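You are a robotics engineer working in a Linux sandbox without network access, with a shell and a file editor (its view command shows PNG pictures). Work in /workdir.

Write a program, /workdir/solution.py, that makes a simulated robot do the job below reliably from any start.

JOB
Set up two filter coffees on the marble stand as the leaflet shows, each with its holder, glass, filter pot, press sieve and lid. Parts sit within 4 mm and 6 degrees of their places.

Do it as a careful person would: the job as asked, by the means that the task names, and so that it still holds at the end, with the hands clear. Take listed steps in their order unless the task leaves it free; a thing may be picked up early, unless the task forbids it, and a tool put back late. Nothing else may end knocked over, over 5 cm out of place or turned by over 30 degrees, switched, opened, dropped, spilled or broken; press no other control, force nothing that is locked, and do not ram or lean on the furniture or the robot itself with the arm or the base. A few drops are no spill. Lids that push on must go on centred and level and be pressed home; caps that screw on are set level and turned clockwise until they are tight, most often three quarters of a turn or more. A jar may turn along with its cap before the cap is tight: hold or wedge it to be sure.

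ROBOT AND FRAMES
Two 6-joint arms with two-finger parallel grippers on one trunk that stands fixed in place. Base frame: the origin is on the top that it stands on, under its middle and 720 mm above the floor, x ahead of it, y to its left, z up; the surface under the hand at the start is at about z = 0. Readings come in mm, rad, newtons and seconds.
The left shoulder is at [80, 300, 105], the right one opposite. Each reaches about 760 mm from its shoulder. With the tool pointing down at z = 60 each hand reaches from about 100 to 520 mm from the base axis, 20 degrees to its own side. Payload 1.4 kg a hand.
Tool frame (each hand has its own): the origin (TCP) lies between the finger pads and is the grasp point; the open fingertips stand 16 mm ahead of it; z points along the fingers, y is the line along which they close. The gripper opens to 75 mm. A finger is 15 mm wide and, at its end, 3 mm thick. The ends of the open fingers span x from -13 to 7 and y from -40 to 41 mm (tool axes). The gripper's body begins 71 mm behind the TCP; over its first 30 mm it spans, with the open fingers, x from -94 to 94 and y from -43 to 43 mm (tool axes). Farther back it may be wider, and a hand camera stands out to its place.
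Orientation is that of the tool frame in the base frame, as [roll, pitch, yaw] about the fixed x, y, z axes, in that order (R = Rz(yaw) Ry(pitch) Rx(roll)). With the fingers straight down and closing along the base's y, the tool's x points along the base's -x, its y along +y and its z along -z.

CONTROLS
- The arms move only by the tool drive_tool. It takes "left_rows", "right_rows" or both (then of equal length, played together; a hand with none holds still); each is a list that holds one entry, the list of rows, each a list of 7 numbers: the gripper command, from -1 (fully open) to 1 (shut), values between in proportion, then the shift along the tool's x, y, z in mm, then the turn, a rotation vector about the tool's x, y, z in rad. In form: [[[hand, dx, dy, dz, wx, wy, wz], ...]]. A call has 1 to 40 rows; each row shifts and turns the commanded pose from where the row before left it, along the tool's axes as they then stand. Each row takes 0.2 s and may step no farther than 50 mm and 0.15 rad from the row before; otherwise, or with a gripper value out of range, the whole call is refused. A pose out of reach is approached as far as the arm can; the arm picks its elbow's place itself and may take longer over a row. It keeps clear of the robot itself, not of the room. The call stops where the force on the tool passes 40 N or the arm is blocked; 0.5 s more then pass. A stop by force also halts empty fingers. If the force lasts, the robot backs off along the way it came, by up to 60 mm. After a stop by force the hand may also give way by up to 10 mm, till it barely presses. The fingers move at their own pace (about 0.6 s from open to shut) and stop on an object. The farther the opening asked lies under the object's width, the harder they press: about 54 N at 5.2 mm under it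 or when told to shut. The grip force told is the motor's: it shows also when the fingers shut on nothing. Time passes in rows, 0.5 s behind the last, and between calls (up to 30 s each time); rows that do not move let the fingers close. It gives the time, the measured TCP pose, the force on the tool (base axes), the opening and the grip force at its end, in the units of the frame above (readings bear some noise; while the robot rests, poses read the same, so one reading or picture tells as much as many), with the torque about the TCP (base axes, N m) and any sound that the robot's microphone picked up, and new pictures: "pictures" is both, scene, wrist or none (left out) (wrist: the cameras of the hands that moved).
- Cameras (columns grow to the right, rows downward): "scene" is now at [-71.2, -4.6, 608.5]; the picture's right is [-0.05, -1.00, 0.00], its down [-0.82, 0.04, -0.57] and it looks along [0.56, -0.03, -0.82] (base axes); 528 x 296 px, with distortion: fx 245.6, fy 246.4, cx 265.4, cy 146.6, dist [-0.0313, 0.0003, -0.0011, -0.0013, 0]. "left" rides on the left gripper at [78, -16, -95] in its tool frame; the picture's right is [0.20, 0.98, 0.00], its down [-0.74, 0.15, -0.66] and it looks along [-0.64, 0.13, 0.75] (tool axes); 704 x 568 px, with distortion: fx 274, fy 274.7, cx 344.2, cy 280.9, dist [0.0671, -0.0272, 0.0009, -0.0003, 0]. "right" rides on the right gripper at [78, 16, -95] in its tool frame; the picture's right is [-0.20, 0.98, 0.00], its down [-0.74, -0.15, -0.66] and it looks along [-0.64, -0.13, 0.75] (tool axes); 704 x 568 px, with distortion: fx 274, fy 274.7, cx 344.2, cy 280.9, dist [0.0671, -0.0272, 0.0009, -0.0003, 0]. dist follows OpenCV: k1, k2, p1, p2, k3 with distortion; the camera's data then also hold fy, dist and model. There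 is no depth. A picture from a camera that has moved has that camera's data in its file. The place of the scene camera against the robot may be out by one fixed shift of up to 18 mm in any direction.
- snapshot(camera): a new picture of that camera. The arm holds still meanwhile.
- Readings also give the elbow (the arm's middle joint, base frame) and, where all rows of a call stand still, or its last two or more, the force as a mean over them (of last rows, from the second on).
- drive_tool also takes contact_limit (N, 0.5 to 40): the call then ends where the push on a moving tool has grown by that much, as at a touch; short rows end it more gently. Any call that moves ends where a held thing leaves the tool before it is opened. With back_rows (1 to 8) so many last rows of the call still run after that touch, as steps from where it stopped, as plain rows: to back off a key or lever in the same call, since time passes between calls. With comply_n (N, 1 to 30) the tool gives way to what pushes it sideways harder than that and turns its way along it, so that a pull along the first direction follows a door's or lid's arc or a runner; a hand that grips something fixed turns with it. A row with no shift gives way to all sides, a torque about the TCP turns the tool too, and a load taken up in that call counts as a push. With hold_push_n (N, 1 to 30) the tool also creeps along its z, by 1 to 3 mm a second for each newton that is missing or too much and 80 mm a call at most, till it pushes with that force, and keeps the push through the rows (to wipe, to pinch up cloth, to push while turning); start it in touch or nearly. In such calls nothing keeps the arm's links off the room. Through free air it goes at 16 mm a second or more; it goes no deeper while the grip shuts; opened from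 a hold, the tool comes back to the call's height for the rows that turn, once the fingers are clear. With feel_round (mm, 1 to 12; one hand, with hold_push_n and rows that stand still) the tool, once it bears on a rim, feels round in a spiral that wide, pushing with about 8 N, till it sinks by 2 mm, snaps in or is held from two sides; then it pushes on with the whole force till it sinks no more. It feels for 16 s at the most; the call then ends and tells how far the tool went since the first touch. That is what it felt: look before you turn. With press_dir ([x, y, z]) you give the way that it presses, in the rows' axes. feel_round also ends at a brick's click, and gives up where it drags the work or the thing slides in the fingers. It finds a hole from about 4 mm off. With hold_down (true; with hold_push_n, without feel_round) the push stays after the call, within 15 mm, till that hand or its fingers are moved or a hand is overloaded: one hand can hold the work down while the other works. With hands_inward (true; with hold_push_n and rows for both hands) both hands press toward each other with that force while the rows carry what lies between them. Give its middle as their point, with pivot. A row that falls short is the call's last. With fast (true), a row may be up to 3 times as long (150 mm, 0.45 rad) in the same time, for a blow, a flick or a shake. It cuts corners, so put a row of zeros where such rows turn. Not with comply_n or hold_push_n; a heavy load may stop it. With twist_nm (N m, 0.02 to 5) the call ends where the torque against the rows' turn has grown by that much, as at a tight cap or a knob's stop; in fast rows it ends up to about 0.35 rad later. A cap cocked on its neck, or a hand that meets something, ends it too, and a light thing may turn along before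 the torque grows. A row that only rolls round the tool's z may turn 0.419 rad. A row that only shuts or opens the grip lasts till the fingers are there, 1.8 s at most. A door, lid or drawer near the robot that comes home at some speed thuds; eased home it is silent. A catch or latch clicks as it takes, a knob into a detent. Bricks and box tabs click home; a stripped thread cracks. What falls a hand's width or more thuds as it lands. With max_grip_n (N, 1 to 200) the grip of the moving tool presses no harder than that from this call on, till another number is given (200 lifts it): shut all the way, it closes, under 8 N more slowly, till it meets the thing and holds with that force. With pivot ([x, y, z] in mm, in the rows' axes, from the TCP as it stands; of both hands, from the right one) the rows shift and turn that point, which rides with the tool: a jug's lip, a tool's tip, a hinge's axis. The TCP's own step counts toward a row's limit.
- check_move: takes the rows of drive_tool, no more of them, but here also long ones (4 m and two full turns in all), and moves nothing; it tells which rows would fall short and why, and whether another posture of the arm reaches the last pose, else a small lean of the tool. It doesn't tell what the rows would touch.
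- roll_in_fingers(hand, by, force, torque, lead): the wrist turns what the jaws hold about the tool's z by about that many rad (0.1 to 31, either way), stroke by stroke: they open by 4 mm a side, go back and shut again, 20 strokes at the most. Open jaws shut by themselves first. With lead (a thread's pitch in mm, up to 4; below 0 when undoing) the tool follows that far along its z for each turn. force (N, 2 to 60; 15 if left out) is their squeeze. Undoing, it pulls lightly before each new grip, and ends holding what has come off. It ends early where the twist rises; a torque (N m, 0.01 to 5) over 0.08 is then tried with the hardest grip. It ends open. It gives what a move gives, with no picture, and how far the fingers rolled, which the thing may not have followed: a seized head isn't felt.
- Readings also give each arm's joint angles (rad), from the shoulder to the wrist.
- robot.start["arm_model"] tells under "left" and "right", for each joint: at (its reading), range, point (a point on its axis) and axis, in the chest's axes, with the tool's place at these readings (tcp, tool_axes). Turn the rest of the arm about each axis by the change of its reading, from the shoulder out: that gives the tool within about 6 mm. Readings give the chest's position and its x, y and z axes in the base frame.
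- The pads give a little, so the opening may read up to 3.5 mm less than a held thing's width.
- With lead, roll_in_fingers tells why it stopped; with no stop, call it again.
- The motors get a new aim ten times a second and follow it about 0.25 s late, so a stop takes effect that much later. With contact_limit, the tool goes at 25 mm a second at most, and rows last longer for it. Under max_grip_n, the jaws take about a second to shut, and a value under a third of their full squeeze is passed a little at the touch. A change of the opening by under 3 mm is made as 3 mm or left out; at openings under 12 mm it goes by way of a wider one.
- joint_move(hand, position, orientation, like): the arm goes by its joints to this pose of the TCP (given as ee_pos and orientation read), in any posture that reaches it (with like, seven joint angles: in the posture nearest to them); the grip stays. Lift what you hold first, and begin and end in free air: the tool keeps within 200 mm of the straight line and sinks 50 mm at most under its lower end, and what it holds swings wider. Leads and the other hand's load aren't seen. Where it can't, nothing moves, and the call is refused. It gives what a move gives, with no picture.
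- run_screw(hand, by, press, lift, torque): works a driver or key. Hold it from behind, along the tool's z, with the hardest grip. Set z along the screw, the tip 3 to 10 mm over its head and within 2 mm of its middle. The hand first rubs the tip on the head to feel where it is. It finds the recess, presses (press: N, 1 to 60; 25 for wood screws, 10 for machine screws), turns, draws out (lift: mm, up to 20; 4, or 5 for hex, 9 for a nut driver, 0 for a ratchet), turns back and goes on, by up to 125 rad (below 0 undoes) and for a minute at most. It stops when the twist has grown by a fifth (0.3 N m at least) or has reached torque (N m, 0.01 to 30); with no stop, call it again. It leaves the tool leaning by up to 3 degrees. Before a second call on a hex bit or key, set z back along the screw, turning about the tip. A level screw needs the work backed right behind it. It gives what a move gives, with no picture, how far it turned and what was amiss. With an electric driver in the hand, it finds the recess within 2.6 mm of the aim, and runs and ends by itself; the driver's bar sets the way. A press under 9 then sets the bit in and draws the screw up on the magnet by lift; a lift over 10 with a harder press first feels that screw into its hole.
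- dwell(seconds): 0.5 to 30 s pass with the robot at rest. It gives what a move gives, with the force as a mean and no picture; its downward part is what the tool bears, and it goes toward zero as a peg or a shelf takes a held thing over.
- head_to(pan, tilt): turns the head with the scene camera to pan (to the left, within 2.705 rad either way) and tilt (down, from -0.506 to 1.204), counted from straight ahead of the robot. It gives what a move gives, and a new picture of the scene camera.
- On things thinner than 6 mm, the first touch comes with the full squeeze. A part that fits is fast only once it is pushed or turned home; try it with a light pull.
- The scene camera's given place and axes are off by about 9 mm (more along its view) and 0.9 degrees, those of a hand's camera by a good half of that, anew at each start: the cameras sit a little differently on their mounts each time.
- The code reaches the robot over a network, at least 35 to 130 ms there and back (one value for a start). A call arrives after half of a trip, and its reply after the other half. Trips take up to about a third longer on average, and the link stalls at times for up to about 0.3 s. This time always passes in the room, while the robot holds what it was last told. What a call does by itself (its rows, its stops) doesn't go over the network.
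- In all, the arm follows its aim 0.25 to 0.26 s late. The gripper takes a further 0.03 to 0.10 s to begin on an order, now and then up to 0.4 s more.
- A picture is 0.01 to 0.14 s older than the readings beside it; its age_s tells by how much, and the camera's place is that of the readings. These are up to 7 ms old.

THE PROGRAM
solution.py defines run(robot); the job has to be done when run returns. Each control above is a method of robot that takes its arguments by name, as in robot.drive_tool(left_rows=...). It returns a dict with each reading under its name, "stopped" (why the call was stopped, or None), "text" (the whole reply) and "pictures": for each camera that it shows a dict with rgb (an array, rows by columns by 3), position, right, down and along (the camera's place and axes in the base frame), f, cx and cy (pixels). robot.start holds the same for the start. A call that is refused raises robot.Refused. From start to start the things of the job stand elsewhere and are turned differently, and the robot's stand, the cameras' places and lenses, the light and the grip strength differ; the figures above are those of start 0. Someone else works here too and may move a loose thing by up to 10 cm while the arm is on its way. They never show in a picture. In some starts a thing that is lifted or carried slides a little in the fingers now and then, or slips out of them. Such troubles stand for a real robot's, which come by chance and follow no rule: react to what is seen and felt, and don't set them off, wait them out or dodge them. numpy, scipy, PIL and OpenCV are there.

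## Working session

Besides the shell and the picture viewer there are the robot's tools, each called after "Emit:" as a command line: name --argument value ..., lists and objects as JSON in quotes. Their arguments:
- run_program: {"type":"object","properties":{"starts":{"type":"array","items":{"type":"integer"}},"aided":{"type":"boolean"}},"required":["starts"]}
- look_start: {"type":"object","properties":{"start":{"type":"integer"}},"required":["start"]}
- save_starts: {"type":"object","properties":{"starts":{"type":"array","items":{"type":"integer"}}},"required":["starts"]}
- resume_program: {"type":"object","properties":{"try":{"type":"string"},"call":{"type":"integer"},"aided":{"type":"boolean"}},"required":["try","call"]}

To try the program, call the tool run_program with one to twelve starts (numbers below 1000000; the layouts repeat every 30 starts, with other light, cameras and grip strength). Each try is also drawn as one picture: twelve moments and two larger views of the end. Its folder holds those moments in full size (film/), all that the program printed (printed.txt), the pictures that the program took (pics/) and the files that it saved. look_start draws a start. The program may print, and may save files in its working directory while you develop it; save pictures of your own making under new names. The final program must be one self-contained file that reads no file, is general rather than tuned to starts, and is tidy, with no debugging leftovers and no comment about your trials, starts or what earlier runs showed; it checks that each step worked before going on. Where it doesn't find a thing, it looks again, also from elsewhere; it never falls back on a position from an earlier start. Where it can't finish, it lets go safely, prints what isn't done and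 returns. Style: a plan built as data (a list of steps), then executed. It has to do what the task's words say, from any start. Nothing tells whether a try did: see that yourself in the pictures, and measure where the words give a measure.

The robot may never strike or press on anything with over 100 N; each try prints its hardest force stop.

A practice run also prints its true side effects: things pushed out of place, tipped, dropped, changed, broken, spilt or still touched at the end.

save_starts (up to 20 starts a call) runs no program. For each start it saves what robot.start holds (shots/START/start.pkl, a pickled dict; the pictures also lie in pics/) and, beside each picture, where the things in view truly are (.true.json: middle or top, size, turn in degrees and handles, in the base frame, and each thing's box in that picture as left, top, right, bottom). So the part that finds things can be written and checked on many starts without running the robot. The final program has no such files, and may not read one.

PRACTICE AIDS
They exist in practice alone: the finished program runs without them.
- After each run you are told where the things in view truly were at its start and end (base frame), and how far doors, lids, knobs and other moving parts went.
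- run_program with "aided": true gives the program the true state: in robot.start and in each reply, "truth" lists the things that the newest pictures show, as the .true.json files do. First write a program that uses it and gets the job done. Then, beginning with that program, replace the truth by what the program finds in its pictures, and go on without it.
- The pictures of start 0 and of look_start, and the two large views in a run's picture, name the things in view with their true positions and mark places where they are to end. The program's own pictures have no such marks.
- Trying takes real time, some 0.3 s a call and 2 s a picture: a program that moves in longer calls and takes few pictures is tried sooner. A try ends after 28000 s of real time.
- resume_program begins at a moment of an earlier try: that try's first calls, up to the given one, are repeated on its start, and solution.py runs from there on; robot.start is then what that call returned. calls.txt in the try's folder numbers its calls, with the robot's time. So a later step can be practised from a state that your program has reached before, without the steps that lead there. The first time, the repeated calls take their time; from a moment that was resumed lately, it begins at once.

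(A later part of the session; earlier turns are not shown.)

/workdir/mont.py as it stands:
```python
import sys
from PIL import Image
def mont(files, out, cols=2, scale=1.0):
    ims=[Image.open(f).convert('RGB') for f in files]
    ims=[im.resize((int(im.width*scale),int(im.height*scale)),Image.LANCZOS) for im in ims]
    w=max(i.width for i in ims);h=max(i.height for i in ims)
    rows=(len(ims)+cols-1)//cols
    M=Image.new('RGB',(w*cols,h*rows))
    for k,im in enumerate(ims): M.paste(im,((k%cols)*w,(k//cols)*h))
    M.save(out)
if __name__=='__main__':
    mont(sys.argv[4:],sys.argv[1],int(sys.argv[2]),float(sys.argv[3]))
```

View /workdir/v/a.png

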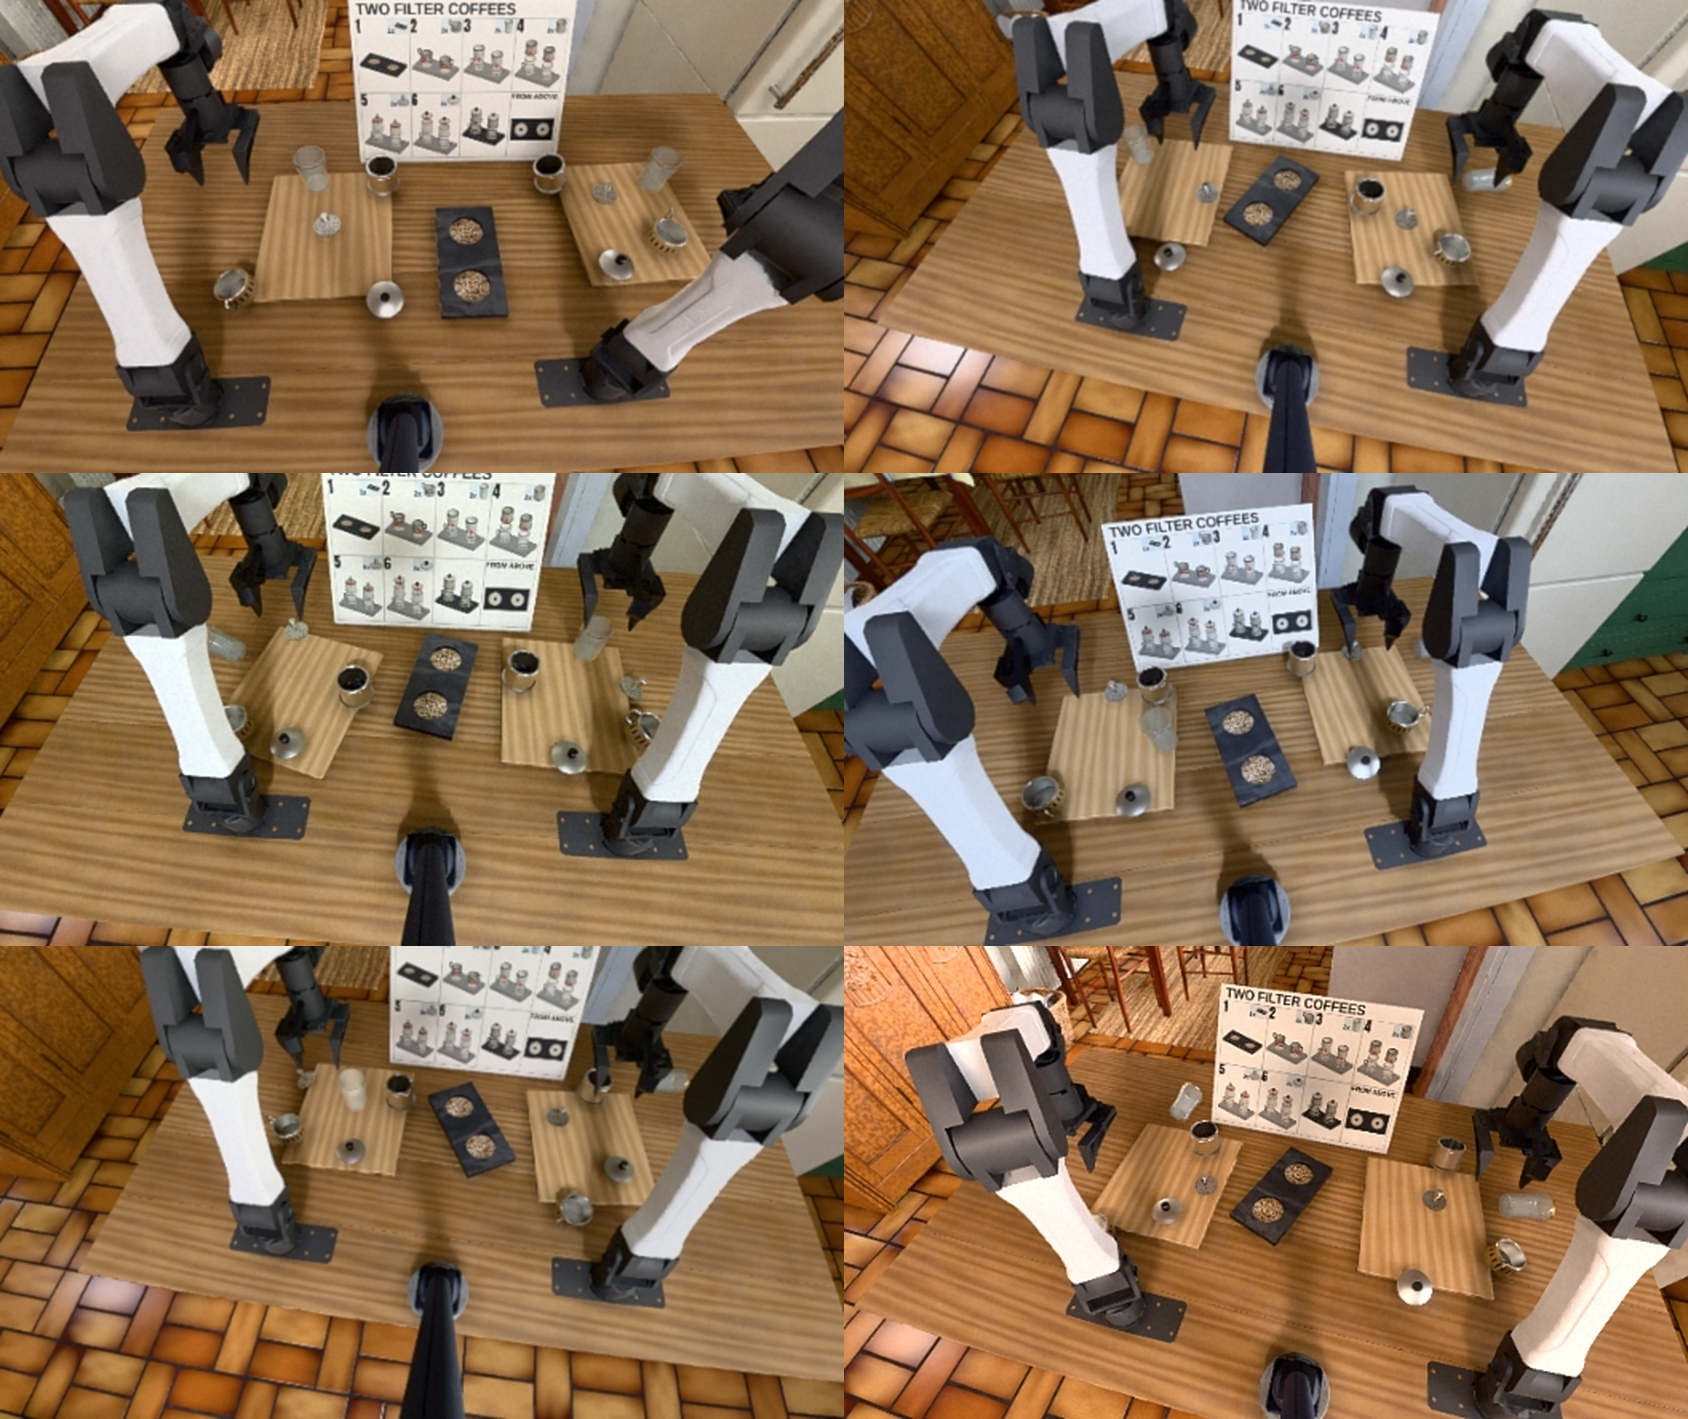

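```bash
cd /workdir; python3 - <<'EOF'
import json,pickle
import numpy as np
rows={}
for s in range(30):
    seen={}
    for c in ['scene','left','right']:
        for o in json.load(open(f'/workdir/shots/{s}/pics/000_{c}.true.json'))['things']:
            seen[(o['name'],tuple(o['centre']))]=o
    for (n,_),o in seen.items():
        rows.setdefault(n,[]).append((s,o))
for n,l in rows.items():
    print(n,len(l), set(tuple(o['size']) for s,o in l), set(k for s,o in l for k in o))
    if 'board' in n: continue
    print('   '+'  '.join(f"{s}:({o['centre'][0]:.0f},{o['centre'][1]:.0f},{o['centre'][2]:.0f}|y{o['yaw']:.0f}"+(f" T{o['tilt']}" if o['tilt'] else '')+')' for s,o in l))
EOF
```

```text
marble stand 30 {(220.0, 110.0, 17.0)} {'yaw', 'centre', 'size', 'box', 'name', 'tilt', 'foot_top_z'}
   0:(279,-122,9|y178)  1:(363,88,9|y-24)  2:(329,0,9|y-13)  3:(288,-34,9|y-169)  4:(356,-28,9|y-151)  5:(356,89,9|y157)  6:(354,-98,9|y-29)  7:(331,8,9|y171)  8:(252,-70,9|y166)  9:(342,-130,9|y30)  10:(231,-44,9|y27)  11:(253,-13,9|y149)  12:(282,65,9|y173)  13:(314,38,9|y14)  14:(277,-20,9|y-3)  15:(251,112,9|y-176)  16:(324,91,9|y12)  17:(339,-8,9|y-17)  18:(381,-27,9|y168)  19:(348,-135,9|y5)  20:(375,5,9|y-4)  21:(260,-38,9|y11)  22:(246,30,9|y7)  23:(247,76,9|y-74)  24:(260,77,9|y5)  25:(368,-57,9|y22)  26:(265,-128,9|y-62)  27:(269,-54,9|y164)  28:(244,-28,9|y-162)  29:(229,56,9|y-151)
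glass holder 58 {(79.0, 59.0, 48.0)} {'yaw', 'centre', 'size', 'box', 'name', 'tilt', 'foot_top_z'}
   0:(224,271,31|y-166 T14)  0:(301,-488,34|y-20)  1:(281,-271,34|y122)  2:(215,366,34|y52)  2:(239,-360,34|y66 T18)  3:(235,325,34|y-153)  3:(281,-349,34|y-92)  4:(288,361,34|y74)  4:(174,-229,28|y125 T12)  5:(163,414,27|y162 T12)  5:(289,-331,31|y142 T13)  6:(214,185,34|y-138)  6:(284,-465,35|y88 T19)  7:(210,340,34|y137)  7:(284,-322,34|y-86)  8:(255,289,34|y-31)  8:(189,-248,29|y-98 T12)  9:(216,158,35|y-27 T19)  9:(172,-383,24|y60)  10:(203,255,32|y70 T18)  10:(282,-355,34|y-90)  11:(270,378,29|y150 T14)  11:(286,-386,34|y-81)  12:(249,479,28|y84 T16)  12:(284,-287,34|y-71)  13:(238,-335,34|y-86)  14:(213,369,34|y150)  14:(298,-279,34|y-11)  15:(227,389,34|y63)  15:(290,-331,34|y-20)  16:(218,348,34|y105)  16:(281,-247,34|y-91)  17:(177,160,24|y-60)  17:(146,-187,24|y90)  18:(211,314,34|y-41)  18:(297,-400,34|y66)  19:(135,59,27|y141 T12)  19:(289,-501,31|y14 T16)  20:(212,267,34|y-128)  20:(281,-351,34|y-92)  21:(176,230,24|y-55)  21:(280,-337,34|y-89)  22:(274,285,34|y95)  22:(292,-328,34|y-87)  23:(185,268,34|y-125)  23:(227,-339,30|y149 T11)  24:(189,378,29|y92 T12)  24:(173,-152,28|y141 T12)  25:(259,350,31|y174 T15)  25:(167,-234,24|y-101)  26:(228,297,29|y146 T14)  26:(183,-384,30|y-77 T12)  27:(232,338,34|y66)  27:(282,-355,34|y-90)  28:(214,322,34|y149)  28:(271,-232,34|y90)  29:(156,373,28|y-107 T12)  29:(282,-255,34|y-90)
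coffee glass 60 {(58.0, 58.0, 80.0)} {'yaw', 'centre', 'size', 'box', 'name', 'tilt', 'foot_top_z'}
   0:(465,162,50|y37)  0:(433,-515,50|y-151)  1:(417,409,50|y-51)  1:(485,-375,27|y-6 T86)  2:(384,441,27|y-25 T86)  2:(417,-292,50|y71)  3:(324,122,50|y60)  3:(451,-490,27|y157 T86)  4:(386,230,50|y77)  4:(530,-464,27|y7 T86)  5:(548,374,27|y-96 T86)  5:(422,-391,27|y-165 T86)  6:(408,266,50|y34)  6:(328,-314,50|y-71)  7:(466,464,27|y-175 T86)  7:(564,-234,27|y100 T86)  8:(438,435,27|y179 T86)  8:(442,-356,50|y-19)  9:(461,333,27|y152 T86)  9:(373,-527,50|y98)  10:(475,274,50|y-61)  10:(480,-412,50|y-55)  11:(401,429,27|y7 T86)  11:(451,-386,50|y179)  12:(452,405,50|y-51)  12:(577,-324,27|y98 T86)  13:(392,205,50|y-176)  13:(447,-321,50|y-166)  14:(398,380,50|y-34)  14:(494,-331,50|y-136)  15:(482,360,50|y117)  15:(479,-308,50|y-105)  16:(468,397,50|y56)  16:(450,-388,27|y155 T86)  17:(455,332,50|y-84)  17:(346,-352,50|y64)  18:(485,417,27|y170 T86)  18:(413,-487,27|y168 T86)  19:(454,222,50|y-164)  19:(397,-460,50|y-108)  20:(494,359,45|y111 T16)  20:(368,-362,50|y53)  21:(323,432,27|y20 T86)  21:(367,-381,50|y-132)  22:(455,334,50|y100)  22:(480,-320,50|y150)  23:(315,533,27|y-158 T86)  23:(375,-301,50|y63)  24:(436,351,50|y11)  24:(458,-299,50|y6)  25:(487,367,27|y-17 T86)  25:(342,-411,50|y-4)  26:(483,196,50|y-155)  26:(443,-588,27|y-178 T86)  27:(443,303,50|y-163)  27:(358,-213,50|y-7)  28:(337,344,50|y174)  28:(348,-388,50|y56)  29:(532,450,27|y-69 T86)  29:(521,-391,27|y26 T86)
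filter pot 60 {(65.0, 65.0, 58.0)} {'yaw', 'centre', 'size', 'box', 'name', 'tilt', 'foot_top_z'}
   0:(456,29,39|y-168)  0:(448,-304,35|y130 T20)  1:(308,463,34|y10 T17)  1:(378,-111,39|y-6)  2:(289,152,39|y18)  2:(342,-153,39|y-48)  3:(447,134,39|y91)  3:(464,-182,39|y-92)  4:(404,132,39|y-14)  4:(478,-294,39|y-174)  5:(434,282,39|y-168)  5:(516,-241,34|y-82 T18)  6:(476,153,39|y1)  6:(427,-335,39|y138)  7:(420,180,39|y-1)  7:(417,-117,35|y168 T22)  8:(455,145,39|y-100)  8:(456,-232,39|y-174)  9:(449,56,39|y-126)  9:(448,-418,39|y-64)  10:(407,126,39|y168)  10:(460,-190,39|y79)  11:(452,264,39|y127)  11:(440,-192,39|y-162)  12:(461,235,39|y151)  12:(453,-139,39|y52)  13:(280,350,39|y140)  13:(410,-167,39|y-86)  14:(405,199,39|y80)  14:(438,-189,39|y20)  15:(394,325,39|y1)  15:(429,-116,39|y32)  16:(382,265,39|y-33)  16:(413,-84,39|y-73)  17:(361,166,39|y40)  17:(331,-179,39|y2)  18:(336,155,39|y42)  18:(513,-333,35|y-144 T21)  19:(327,71,39|y-25)  19:(463,-308,39|y176)  20:(416,137,39|y93)  20:(491,-301,39|y166)  21:(476,267,39|y-67)  21:(452,-171,39|y-97)  22:(464,196,35|y165 T19)  22:(448,-154,39|y-91)  23:(468,376,34|y70 T16)  23:(392,-56,34|y167 T17)  24:(327,268,39|y129)  24:(404,-66,39|y150)  25:(419,116,39|y-39)  25:(502,-425,34|y62 T16)  26:(439,27,39|y-118)  26:(445,-344,39|y90)  27:(370,181,39|y-170)  27:(462,-184,39|y-144)  28:(409,124,39|y96)  28:(374,-173,39|y24)  29:(374,310,39|y44)  29:(466,-120,39|y158)
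press sieve 60 {(49.0, 49.0, 34.0)} {'yaw', 'centre', 'size', 'box', 'name', 'tilt', 'foot_top_z'}
   0:(362,135,27|y-90)  0:(409,-412,27|y-94)  1:(344,232,27|y6)  1:(356,-200,27|y-81)  2:(442,304,27|y-144)  2:(337,-376,23|y83 T18)  3:(468,221,27|y151)  3:(486,-309,27|y157)  4:(439,369,23|y95 T18)  4:(405,-219,27|y-30)  5:(333,250,27|y30)  5:(405,-217,27|y-19)  6:(353,54,27|y-165)  6:(368,-433,27|y155)  7:(362,271,27|y-87)  7:(360,-256,27|y-86)  8:(327,154,27|y93)  8:(305,-367,27|y99)  9:(362,135,27|y-90)  9:(473,-513,27|y-127)  10:(354,208,27|y-94)  10:(353,-184,27|y89)  11:(504,362,24|y-100 T21)  11:(339,-225,27|y27)  12:(342,212,25|y-25 T22)  12:(377,-321,27|y-158)  13:(301,195,27|y-98)  13:(348,-258,27|y-89)  14:(511,384,23|y-136 T18)  14:(336,-140,27|y-173)  15:(501,443,24|y3 T19)  15:(390,-225,27|y-108)  16:(307,418,27|y-38)  16:(488,-193,27|y72)  17:(330,315,27|y73)  17:(414,-222,27|y53)  18:(374,292,27|y-103)  18:(305,-263,27|y-31)  19:(335,249,25|y155 T23)  19:(347,-309,27|y120)  20:(342,328,27|y29)  20:(374,-209,27|y87)  21:(449,365,27|y21)  21:(372,-207,27|y92)  22:(332,197,27|y69)  22:(370,-363,27|y35)  23:(373,356,27|y176)  23:(282,-170,27|y-163)  24:(330,393,27|y-18)  24:(337,-246,27|y76)  25:(328,154,27|y118)  25:(435,-250,27|y157)  26:(352,239,27|y-40)  26:(351,-391,27|y-90)  27:(279,220,27|y137)  27:(438,-427,24|y79 T20)  28:(419,215,27|y-180)  28:(486,-312,24|y-156 T19)  29:(350,434,27|y-53)  29:(390,-267,27|y28)
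filter lid 60 {(60.0, 60.0, 32.0)} {'yaw', 'centre', 'size', 'box', 'name', 'tilt', 'foot_top_z'}
   0:(204,27,22|y31 T16)  0:(246,-380,26|y-130)  1:(183,264,16|y100)  1:(207,-179,26|y-29)  2:(182,257,26|y-57)  2:(182,-228,26|y85)  3:(213,179,26|y175)  3:(207,-238,22|y75 T18)  4:(258,212,26|y93)  4:(287,-337,26|y134)  5:(251,301,26|y6)  5:(204,-175,23|y99 T18)  6:(265,72,26|y-127)  6:(195,-242,21|y-90 T14)  7:(236,199,26|y31)  7:(235,-236,26|y-10)  8:(186,123,16|y-161)  8:(279,-236,26|y157)  9:(199,36,22|y112 T15)  9:(269,-342,26|y-93)  10:(171,153,16|y60)  10:(228,-228,26|y-28)  11:(199,257,22|y-100 T15)  11:(235,-233,26|y-173)  12:(246,288,26|y-144)  12:(223,-169,26|y45)  13:(201,221,26|y122)  13:(139,-222,17|y166 T4)  14:(272,187,26|y-134)  14:(243,-184,26|y-41)  15:(281,281,26|y-135)  15:(213,-119,26|y-144)  16:(230,237,26|y-87)  16:(183,-143,16|y-137)  17:(246,293,26|y18)  17:(235,-270,26|y74)  18:(240,167,26|y-8)  18:(194,-187,21|y52 T14)  19:(235,64,26|y-95)  19:(241,-344,26|y93)  20:(197,132,24|y-25 T24)  20:(279,-192,26|y-80)  21:(204,129,23|y-61 T18)  21:(195,-224,22|y-8 T15)  22:(190,251,21|y-153 T14)  22:(241,-201,26|y36)  23:(141,418,17|y-104 T4)  23:(233,-92,26|y-179)  24:(227,281,26|y10)  24:(271,-116,26|y-92)  25:(222,190,26|y67)  25:(264,-205,26|y69)  26:(248,113,26|y21)  26:(283,-486,26|y-3)  27:(180,192,21|y-134 T14)  27:(192,-242,17|y-135 T4)  28:(255,215,26|y-64)  28:(171,-183,17|y19 T4)  29:(215,249,26|y115)  29:(192,-144,17|y-107 T4)
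left filter coffee parts board 30 {(240.0, 280.0, 10.0)} {'yaw', 'centre', 'size', 'name', 'tilt', 'foot_top_z'}
right filter coffee parts board 30 {(240.0, 280.0, 10.0)} {'yaw', 'centre', 'size', 'box', 'name', 'tilt', 'foot_top_z'}
filter coffee leaflet 27 {(420.0, 193.0, 265.0)} {'yaw', 'centre', 'size', 'box', 'name', 'tilt', 'foot_top_z'}
   1:(624,19,133|y-89)  2:(572,20,133|y-90)  3:(622,-30,133|y-90)  4:(622,-30,133|y-90)  5:(618,92,133|y-91)  6:(622,-80,133|y-90)  7:(622,20,133|y-90)  8:(614,25,133|y-91)  10:(611,-56,133|y-90)  11:(625,55,133|y-90)  12:(622,70,133|y-90)  13:(573,30,133|y-91)  14:(626,37,133|y-91)  15:(622,88,133|y-88)  16:(622,70,133|y-90)  17:(621,-64,133|y-92)  18:(617,-32,133|y-91)  19:(624,-149,133|y-91)  20:(619,-1,133|y-89)  21:(625,-42,133|y-91)  22:(622,20,133|y-90)  23:(575,68,133|y-90)  24:(622,70,133|y-90)  25:(627,-12,133|y-90)  27:(622,-30,133|y-90)  28:(626,12,133|y-91)  29:(629,90,133|y-90)
```

Emit:
look_start --start 5

```text
time_s: 0.0
left_ee_pos: [259.4, 477.2, 113.3]
left_orientation: [3.133, -0.005, -3.141]
left_ft_force: [0.4, 0.5, 0.0]
left_moment: [0.01, 0.02, 0.01]
left_grip_width: 74.9
left_gripper_force: 0.2
left_joint angles: [-0.625, 0.11, 0.0, 1.758, 1.274, 1.58, -0.625]
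left_elbow: [99.9, 329.0, 367.0]
right_ee_pos: [398.2, -297.3, 120.6]
right_orientation: [3.14, -0.028, 3.141]
right_ft_force: [0.2, 0.4, 0.2]
right_moment: [-0.01, 0.02, -0.02]
right_grip_width: 74.9
right_gripper_force: 0.2
right_joint angles: [0.005, 0.461, 0.0, 1.279, 1.431, 1.569, 0.007]
right_elbow: [197.0, -299.0, 340.9]
chest position: [0.1, 0.0, 105.0]
chest axes: [[1.0, 0.0, 0.0], [0.0, 1.0, 0.0], [0.0, 0.0, 1.0]]
head pan, tilt: [0.218, 0.92]
pictures: runs/003_start5/pics/000_scene.png, runs/003_start5/pics/000_right.png, runs/003_start5/pics/000_left.png
```

```bash
cd /workdir; python3 mont.py v/a.png 2 1.4 runs/003_start5/pics/000_scene.png runs/003_start5/pics/000_right.png runs/003_start5/pics/000_left.png; ls runs/*
```

```text
pics
```

View /workdir/v/a.png

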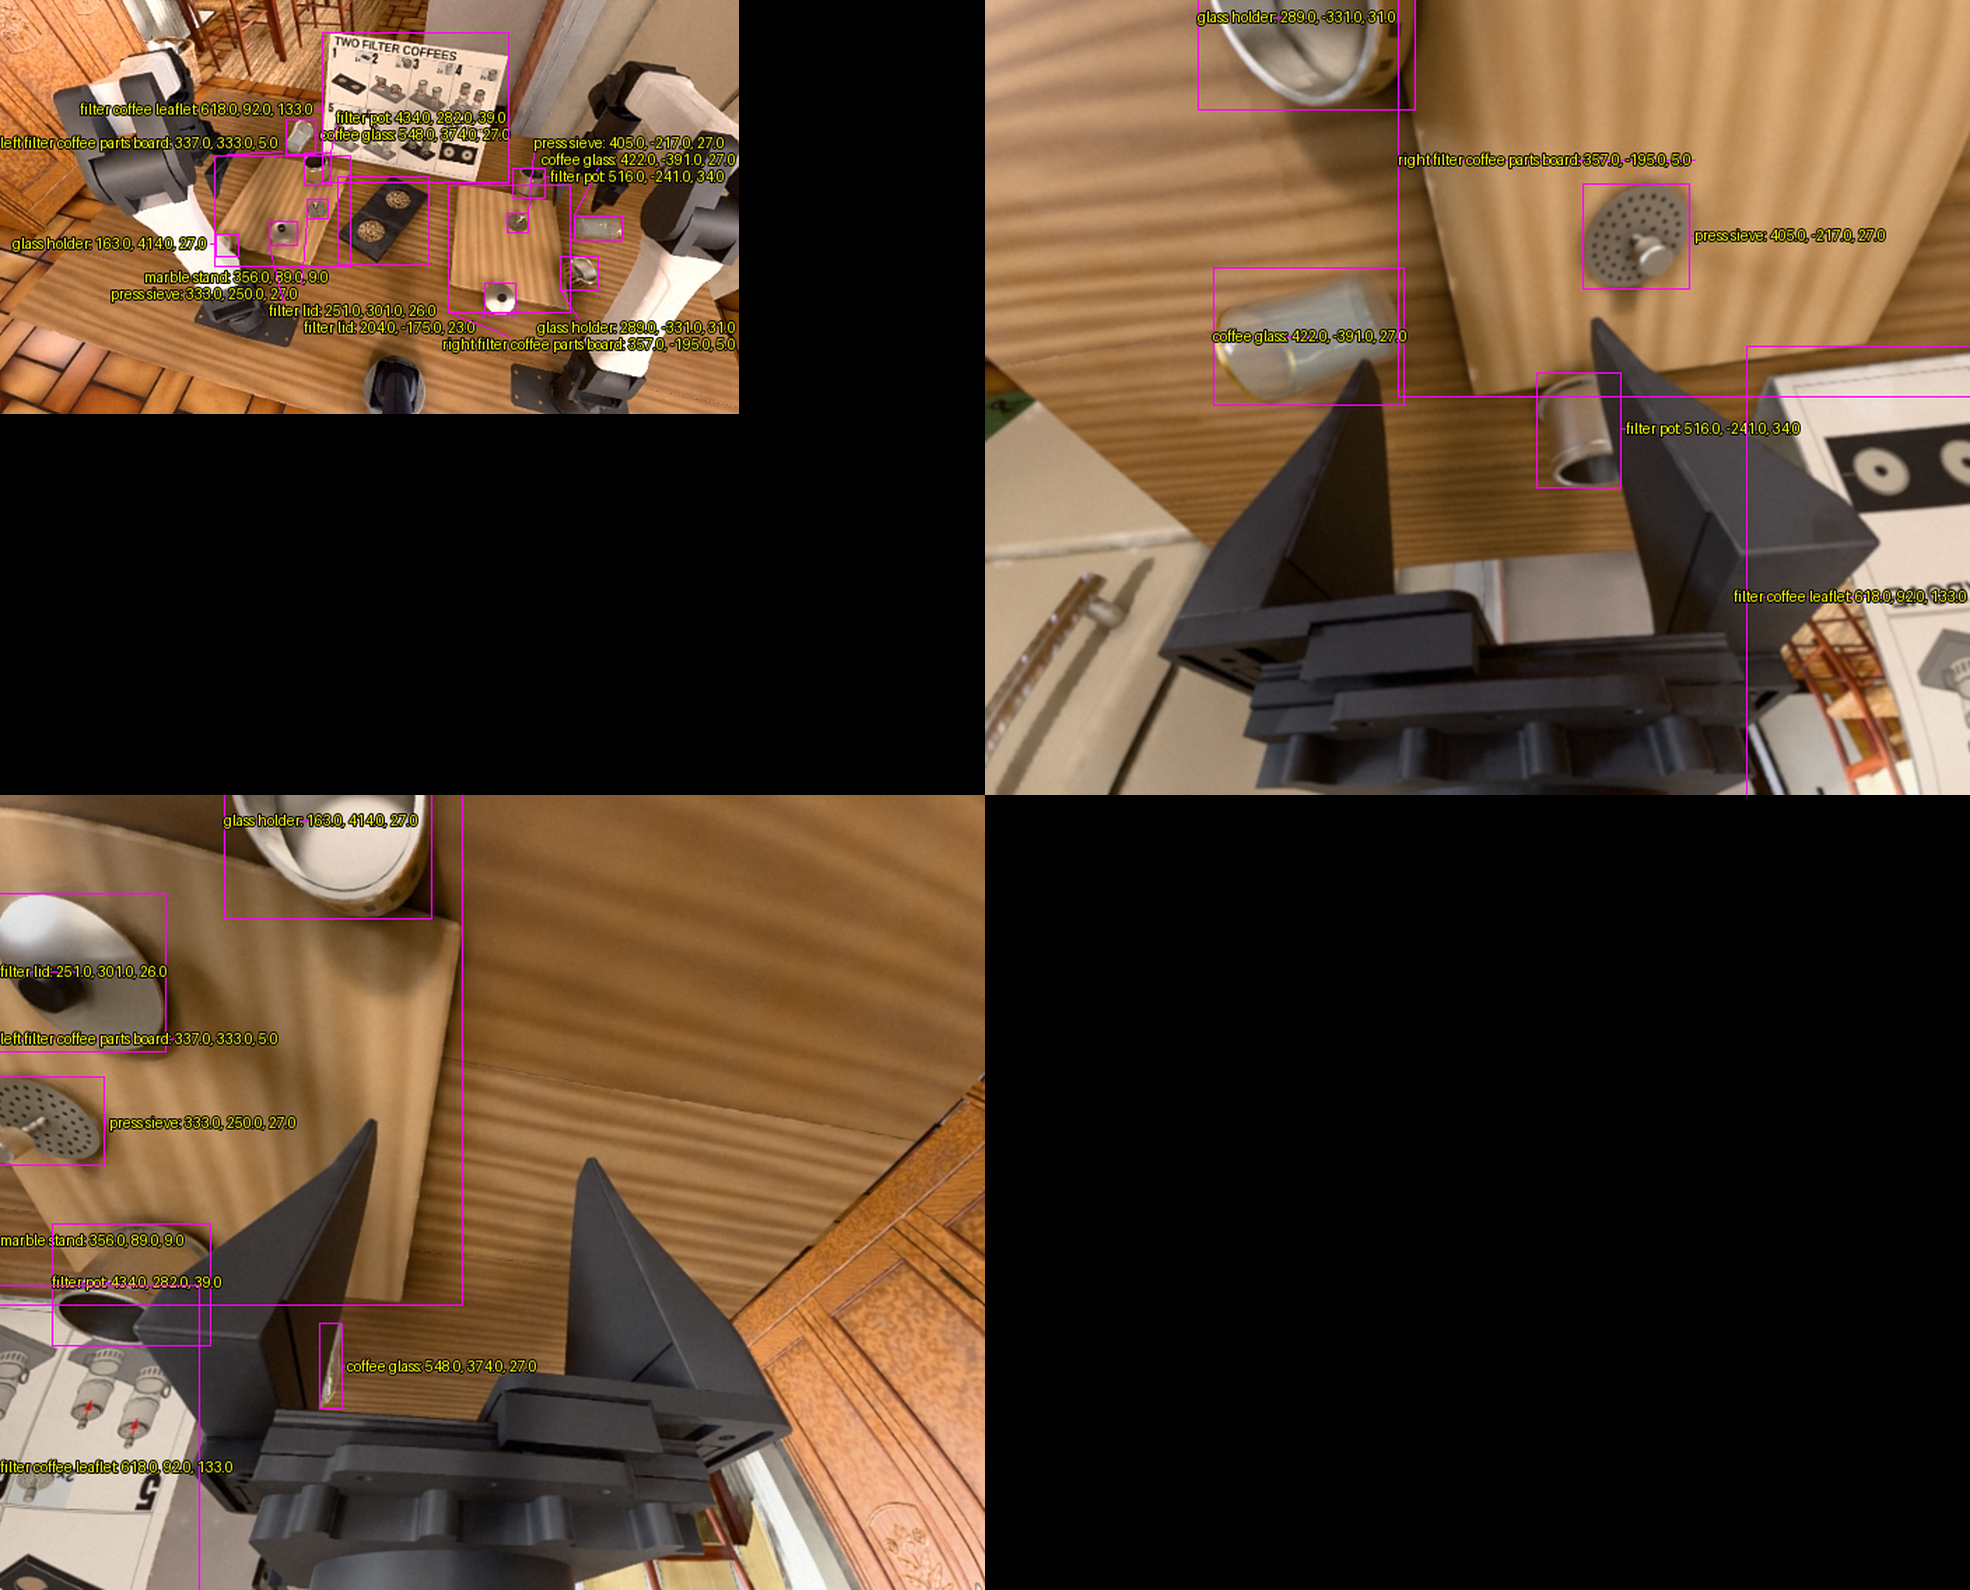

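```bash
mkdir -p /workdir/dev && cd /workdir && cat > dev/kin.py <<'EOF'
import numpy as np, pickle
from scipy.spatial.transform import Rotation as Rot
class Kin:
    def __init__(s, model, chest=(0,0,105.)):
        idx=[0,1,3,4,5,6]
        s.at=np.array(model['at'])[idx]; s.rng=np.array(model['range'])[idx]
        s.pt=np.array(model['point'])[idx]+chest; s.ax=np.array(model['axis'])[idx]
        s.ax/=np.linalg.norm(s.ax,axis=1)[:,None]
        s.tcp=np.array(model['tcp'])+chest; s.R=np.array(model['tool_axes']).T
    def fk(s,q,full=False):
        R=np.eye(3);t=np.zeros(3);P=[];A=[]
        for i in range(6):
            P.append(R@s.pt[i]+t);A.append(R@s.ax[i])
            r=Rot.from_rotvec(s.ax[i]*(q[i]-s.at[i])).as_matrix()
            t=t+R@(s.pt[i]-r@s.pt[i]);R=R@r
        if full: return R@s.tcp+t,R@s.R,np.array(P),np.array(A)
        return R@s.tcp+t,R@s.R
if __name__=='__main__':
    np.set_printoptions(precision=3,suppress=True)
    for st in (0,5,7):
      S=pickle.load(open(f'/workdir/shots/{st}/start.pkl','rb'))
      for h in ('left','right'):
        k=Kin(S['arm_model'][h])
        p,R,P,A=k.fk(np.array([0,0,np.pi/2,0,np.pi/2,0]),True)
        print(st,h,p,R.ravel()); print(np.c_[P,A]);
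      print(k.rng)
EOF
python3 dev/kin.py | head -40
cat > solution.py <<'EOF'
import numpy as np
from scipy.spatial.transform import Rotation as Rot
def pose(r,h):
    return np.array(r[h+'_ee_pos']), Rot.from_euler('xyz',r[h+'_orientation']).as_matrix()
def tool(az,tilt,roll=0):
    return Rot.from_euler('z',az,degrees=True).as_matrix()@Rot.from_euler('y',-tilt,degrees=True).as_matrix()@np.diag([-1.,1,-1])@Rot.from_euler('z',roll,degrees=True).as_matrix()
def rows(p0,R0,p1,R1,g,step=30,ang=0.1):
    w=Rot.from_matrix(R0.T@R1).as_rotvec()
    n=max(1,int(np.ceil(max(np.linalg.norm(p1-p0)/step,np.linalg.norm(w)/ang))))
    out=[];R=R0
    for i in range(n):
        out.append([g,*(R.T@(p1-p0)/n),*(w/n)]);R=R@Rot.from_rotvec(w/n).as_matrix()
    return [[float(v) for v in r] for r in out]
def run(robot):
    np.set_printoptions(precision=2,suppress=True)
    r=robot.start
    def go(h,p,R,pic='wrist'):
        nonlocal r
        p0,R0=pose(r,h)
        r=robot.drive_tool(**{h+'_rows':[rows(p0,R0,np.array(p,float),R,-1)]},pictures=pic)
        p1,R1=pose(r,h)
        print(h,p,'err',p1-p,np.degrees(Rot.from_matrix(R1@R.T).as_rotvec()),r['stopped'],r['time_s'])
        return r
    go('left',[400,280,200],tool(-10,30),'none')
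    print(r['text'])
    go('left',[450,150,230],tool(-20,50))
    go('left',[480,100,250],tool(-25,55))
    go('left',[480,30,200],tool(-25,55))
    go('left',[480,-40,200],tool(-35,55))
    go('left',[400,280,200],tool(-10,30),'none')
    go('right',[400,-280,200],tool(10,30),'none')
    go('right',[480,-110,170],tool(15,50))
    go('right',[490,-90,130],tool(15,50))
    r=robot.head_to(pan=0,tilt=0.7)
    print(r['text'])
    print(robot.check_move(left_rows=[[[-1,0,0,-300,0,0,0]]]))
EOF
```

```text
0 left [565.348 299.98  385.034] [-0. -0.  1.  0.  1.  0. -1.  0. -0.]
[[ 60.    300.     64.1     0.      0.     -1.   ]
 [ 80.001 299.943 105.     -0.      1.      0.   ]
 [ 80.046 299.958 369.062  -0.      1.     -0.   ]
 [325.023 299.962 429.057  -0.      1.     -0.   ]
 [399.033 300.037 468.481  -0.     -0.      1.   ]
 [434.342 300.015 429.004  -1.     -0.      0.   ]]
0 right [ 565.317 -299.934  385.083] [-0. -0.  1.  0.  1.  0. -1.  0. -0.]
[[  60.    -300.      64.1      0.       0.       1.   ]
 [  80.025 -299.976  105.      -0.       1.       0.   ]
 [  79.961 -299.989  369.059   -0.       1.      -0.   ]
 [ 325.019 -299.981  429.071   -0.       1.       0.   ]
 [ 398.994 -299.987  468.509   -0.      -0.      -1.   ]
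 [ 434.325 -299.98   429.038    1.       0.      -0.   ]]
[[-2.583  3.019]
 [-1.536  2.059]
 [ 0.035  3.054]
 [-1.536  1.536]
 [ 0.035  3.107]
 [-2.059  2.059]]
5 left [565.317 300.023 385.036] [ 0. -0.  1.  0.  1.  0. -1.  0.  0.]
[[ 60.    300.     64.1     0.      0.     -1.   ]
 [ 79.983 300.02  105.     -0.      1.      0.   ]
 [ 79.995 299.932 369.001  -0.      1.      0.   ]
 [324.998 299.983 429.068  -0.      1.      0.   ]
 [399.025 299.955 468.564   0.      0.      1.   ]
 [434.3   300.023 429.005  -1.     -0.     -0.   ]]
5 right [ 565.289 -300.011  384.92 ] [-0. -0.  1. -0.  1.  0. -1. -0. -0.]
[[  60.    -300.      64.1      0.       0.       1.   ]
 [  80.    -300.019  105.      -0.       1.       0.   ]
 [  80.002 -300.023  369.037   -0.       1.       0.   ]
 [ 325.029 -300.015  428.958   -0.       1.       0.   ]
 [ 399.03  -300.034  468.393   -0.      -0.      -1.   ]
 [ 434.276 -299.956  428.886    1.       0.      -0.   ]]
[[-2.583  3.019]
 [-1.536  2.059]
 [ 0.035  3.054]
 [-1.536  1.536]
 [ 0.035  3.107]
 [-2.059  2.059]]
```

Emit:
run_program --starts '[7]'

```text
start 7: the program ran to its end; ended at 16 s after 11 calls; force stops 0; side effects: none; picture: runs/004_start7/film.png
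truly, at the start (base frame, mm): marble stand middle [331.0, 8.0, 9.0], turned 171.0 degrees; glass holder middle [210.0, 340.0, 34.0], turned 137.0 degrees; coffee glass middle [466.0, 464.0, 27.0], turned -175.0 degrees; filter pot middle [420.0, 180.0, 39.0], turned -1.0 degrees; press sieve middle [362.0, 271.0, 27.0], turned -87.0 degrees; filter lid middle [236.0, 199.0, 26.0], turned 31.0 degrees; glass holder middle [284.0, -322.0, 34.0], turned -86.0 degrees; coffee glass middle [564.0, -234.0, 27.0], turned 100.0 degrees; filter pot middle [417.0, -117.0, 35.0], turned 168.0 degrees; press sieve middle [360.0, -256.0, 27.0], turned -86.0 degrees; filter lid middle [235.0, -236.0, 26.0], turned -10.0 degrees; left filter coffee parts board middle [357.0, 271.0, 5.0], turned -87.0 degrees; right filter coffee parts board middle [355.0, -257.0, 5.0], turned -86.0 degrees; filter coffee leaflet middle [622.0, 20.0, 133.0], turned -90.0 degrees
truly, at the end (base frame, mm): marble stand middle [331.0, 8.0, 9.0], turned 171.0 degrees; glass holder middle [210.0, 340.0, 34.0], turned 137.0 degrees; coffee glass middle [466.0, 464.0, 27.0], turned -175.0 degrees; filter pot middle [420.0, 180.0, 39.0], turned -1.0 degrees; press sieve middle [362.0, 271.0, 27.0], turned -87.0 degrees; filter lid middle [236.0, 199.0, 26.0], turned 31.0 degrees; glass holder middle [284.0, -322.0, 34.0], turned -86.0 degrees; coffee glass middle [564.0, -234.0, 27.0], turned 100.0 degrees; filter pot middle [417.0, -117.0, 35.0], turned 168.0 degrees; press sieve middle [360.0, -256.0, 27.0], turned -86.0 degrees; filter lid middle [235.0, -236.0, 26.0], turned -10.0 degrees; filter coffee leaflet middle [622.0, 20.0, 133.0], turned -90.0 degrees; left filter coffee parts board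 middle [357.0, 271.0, 5.0], turned -87.0 degrees; right filter coffee parts board middle [355.0, -257.0, 5.0], turned -86.0 degrees
 0.5] [-0.06  0.1   0.35] None 1.8
time_s: 1.8
left_ee_pos: [400.0, 280.7, 200.5]
left_orientation: [-3.14, 0.522, 2.974]
left_ft_force: [-1.1, -0.8, -1.1]
left_moment: [0.0, -0.04, 0.02]
left_grip_width: 75.1
left_gripper_force: 0.1
left_joint angles: [0.038, -0.019, 0.0, 1.583, 1.059, 1.504, -0.112]
left_elbow: [75.1, 299.0, 368.9]
right_ee_pos: [397.9, -297.3, 120.5]
right_orientation: [3.138, -0.028, -3.141]
right_ft_force: [1.1, -0.3, 0.7]
right_moment: [-0.02, -0.04, 0.0]
right_grip_width: 75.1
right_gripper_force: 0.0
right_joint angles: [0.005, 0.459, 0.0, 1.281, 1.429, 1.567, 0.007]
right_elbow: [196.9, -298.9, 342.1]
left joints allow a turn about the tool's z of: [1.92, -2.269]
chest position: [-0.0, 0.1, 104.9]
chest axes: [[1.0, 0.0, 0.0], [0.0, 1.0, 0.0], [0.0, 0.0, 1.0]]
head pan, tilt: [0.138, 0.949]
left [450, 150, 230] err [-0.8 -0.7  0.8] [ 0.01 -0.02 -0.18] None 3.4
left [480, 100, 250] err [-0.8  1.5 -2.8] [0.21 0.02 0.19] None 4.7
left [480, 30, 200] err [-0.2 -1.7  2.3] [ 0.12 -0.19 -0.5 ] None 6.0
left [480, -40, 200] err [0.6 1.8 0.1] [-0.47 -0.3   0.28] None 7.2
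left [400, 280, 200] err [ 1.8 -0.8  1.5] [ 0.13  0.3  -0.07] None 10.0
right [400, -280, 200] err [ 1.1 -1.8 -0.3] [ 0.03 -0.02 -0.27] None 11.9
right [480, -110, 170] err [-3.2  0.5  1.8] [0.1  0.13 0.15] None 13.9
right [490, -90, 130] err [0.9 1.3 1. ] [-0.18 -0.25  0.33] None 14.9
time_s: 16.2
left_ee_pos: [401.8, 279.1, 201.6]
left_orientation: [3.14, 0.518, 2.965]
left_ft_force: [-0.9, -0.1, -0.7]
left_moment: [0.04, 0.01, 0.02]
left_grip_width: 75.1
left_gripper_force: 0.0
left_joint angles: [0.045, -0.009, 0.0, 1.566, 1.068, 1.508, -0.115]
left_elbow: [78.0, 299.0, 369.0]
right_ee_pos: [490.8, -88.9, 131.1]
right_orientation: [-3.135, 0.876, -2.869]
right_ft_force: [0.3, 0.1, 0.1]
right_moment: [-0.01, 0.04, -0.01]
right_grip_width: 75.1
right_gripper_force: 0.0
right_joint angles: [0.506, 0.22, 0.0, 1.763, 0.297, 1.758, 0.152]
right_elbow: [128.0, -262.1, 363.1]
chest position: [-0.0, 0.1, 104.9]
chest axes: [[1.0, 0.0, 0.0], [0.0, 1.0, 0.0], [0.0, 0.0, 1.0]]
head pan, tilt: [0.002, 0.7]
{'stopped': None, 'text': 'left hand would fall short: row 1 (row 1: joint 4 at its end (1 is at the shoulder); short by 181.0 mm and 0.0 rad; no clear posture reaches the last pose from here)', 'left hand would fall short': 'row 1 (row 1: joint 4 at its end (1 is at the shoulder); short by 181.0 mm and 0.0 rad; no clear posture reaches the last pose from here)', 'pictures': {}}
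```

```bash
cd /workdir; ls runs/004_start7 runs/004_start7/pics; cat runs/004_start7/calls.txt | cut -c1-200 | head; python3 - <<'EOF'
from PIL import Image
import glob
fs=sorted(f for f in glob.glob('runs/004_start7/pics/*.png') if '000_' not in f and 'scene' not in f)
print(fs)
M=Image.new('RGB',(704*3,400*2))
for k,f in enumerate(fs[:6]):
    M.paste(Image.open(f).crop((0,0,704,400)).rotate(180),((k%3)*704,(k//3)*400))
M.save('v/a.png')
EOF
```

```text
runs/004_start7:
calls.txt
film
film.png
pics
printed.txt
solution.py

runs/004_start7/pics:
000_left.json
000_left.png
000_right.json
000_right.png
000_scene.json
000_scene.png
002_left.json
002_left.png
003_left.json
003_left.png
004_left.json
004_left.png
006_left.json
006_left.png
010_right.json
010_right.png
011_right.json
011_right.png
012_scene.json
012_scene.png
1 1.8 s drive_tool
2 3.4 s drive_tool
3 4.7 s drive_tool
4 6.0 s drive_tool
5 7.2 s drive_tool
6 10.0 s drive_tool
7 11.9 s drive_tool
8 13.9 s drive_tool
9 14.9 s drive_tool
10 16.2 s head_to
['runs/004_start7/pics/002_left.png', 'runs/004_start7/pics/003_left.png', 'runs/004_start7/pics/004_left.png', 'runs/004_start7/pics/006_left.png', 'runs/004_start7/pics/010_right.png', 'runs/004_start7/pics/011_right.png']
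```

View /workdir/v/a.png

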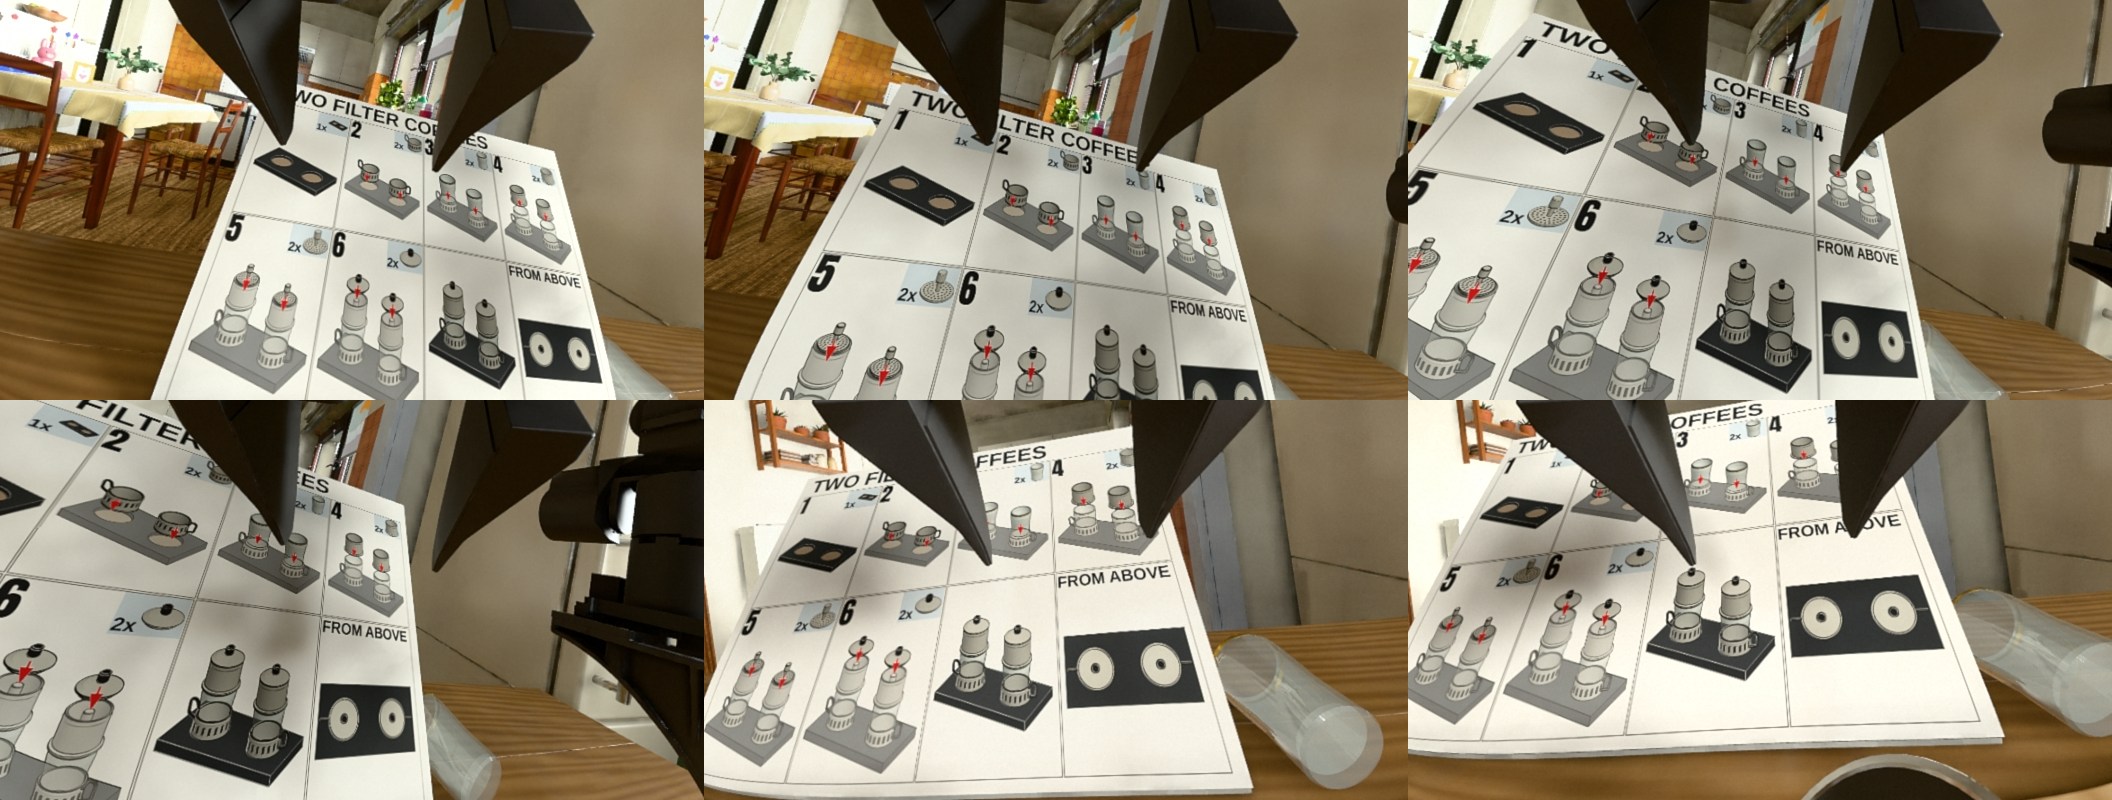

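```bash
cd /workdir; ls runs/004_start7/film; python3 -c "
from PIL import Image
import glob
for f in sorted(glob.glob('runs/004_start7/film/*'))[:3]+['runs/004_start7/film.png']: print(f,Image.open(f).size)"
```

```text
00_0s.png
01_0s.png
02_6s.png
03_6s.png
04_6s.png
05_12s.png
06_12s.png
07_16s.png
08_16s.png
09_16s.png
10_16s.png
11_16s.png
runs/004_start7/film/00_0s.png (640, 400)
runs/004_start7/film/01_0s.png (640, 400)
runs/004_start7/film/02_6s.png (640, 400)
runs/004_start7/film.png (1280, 1000)
```

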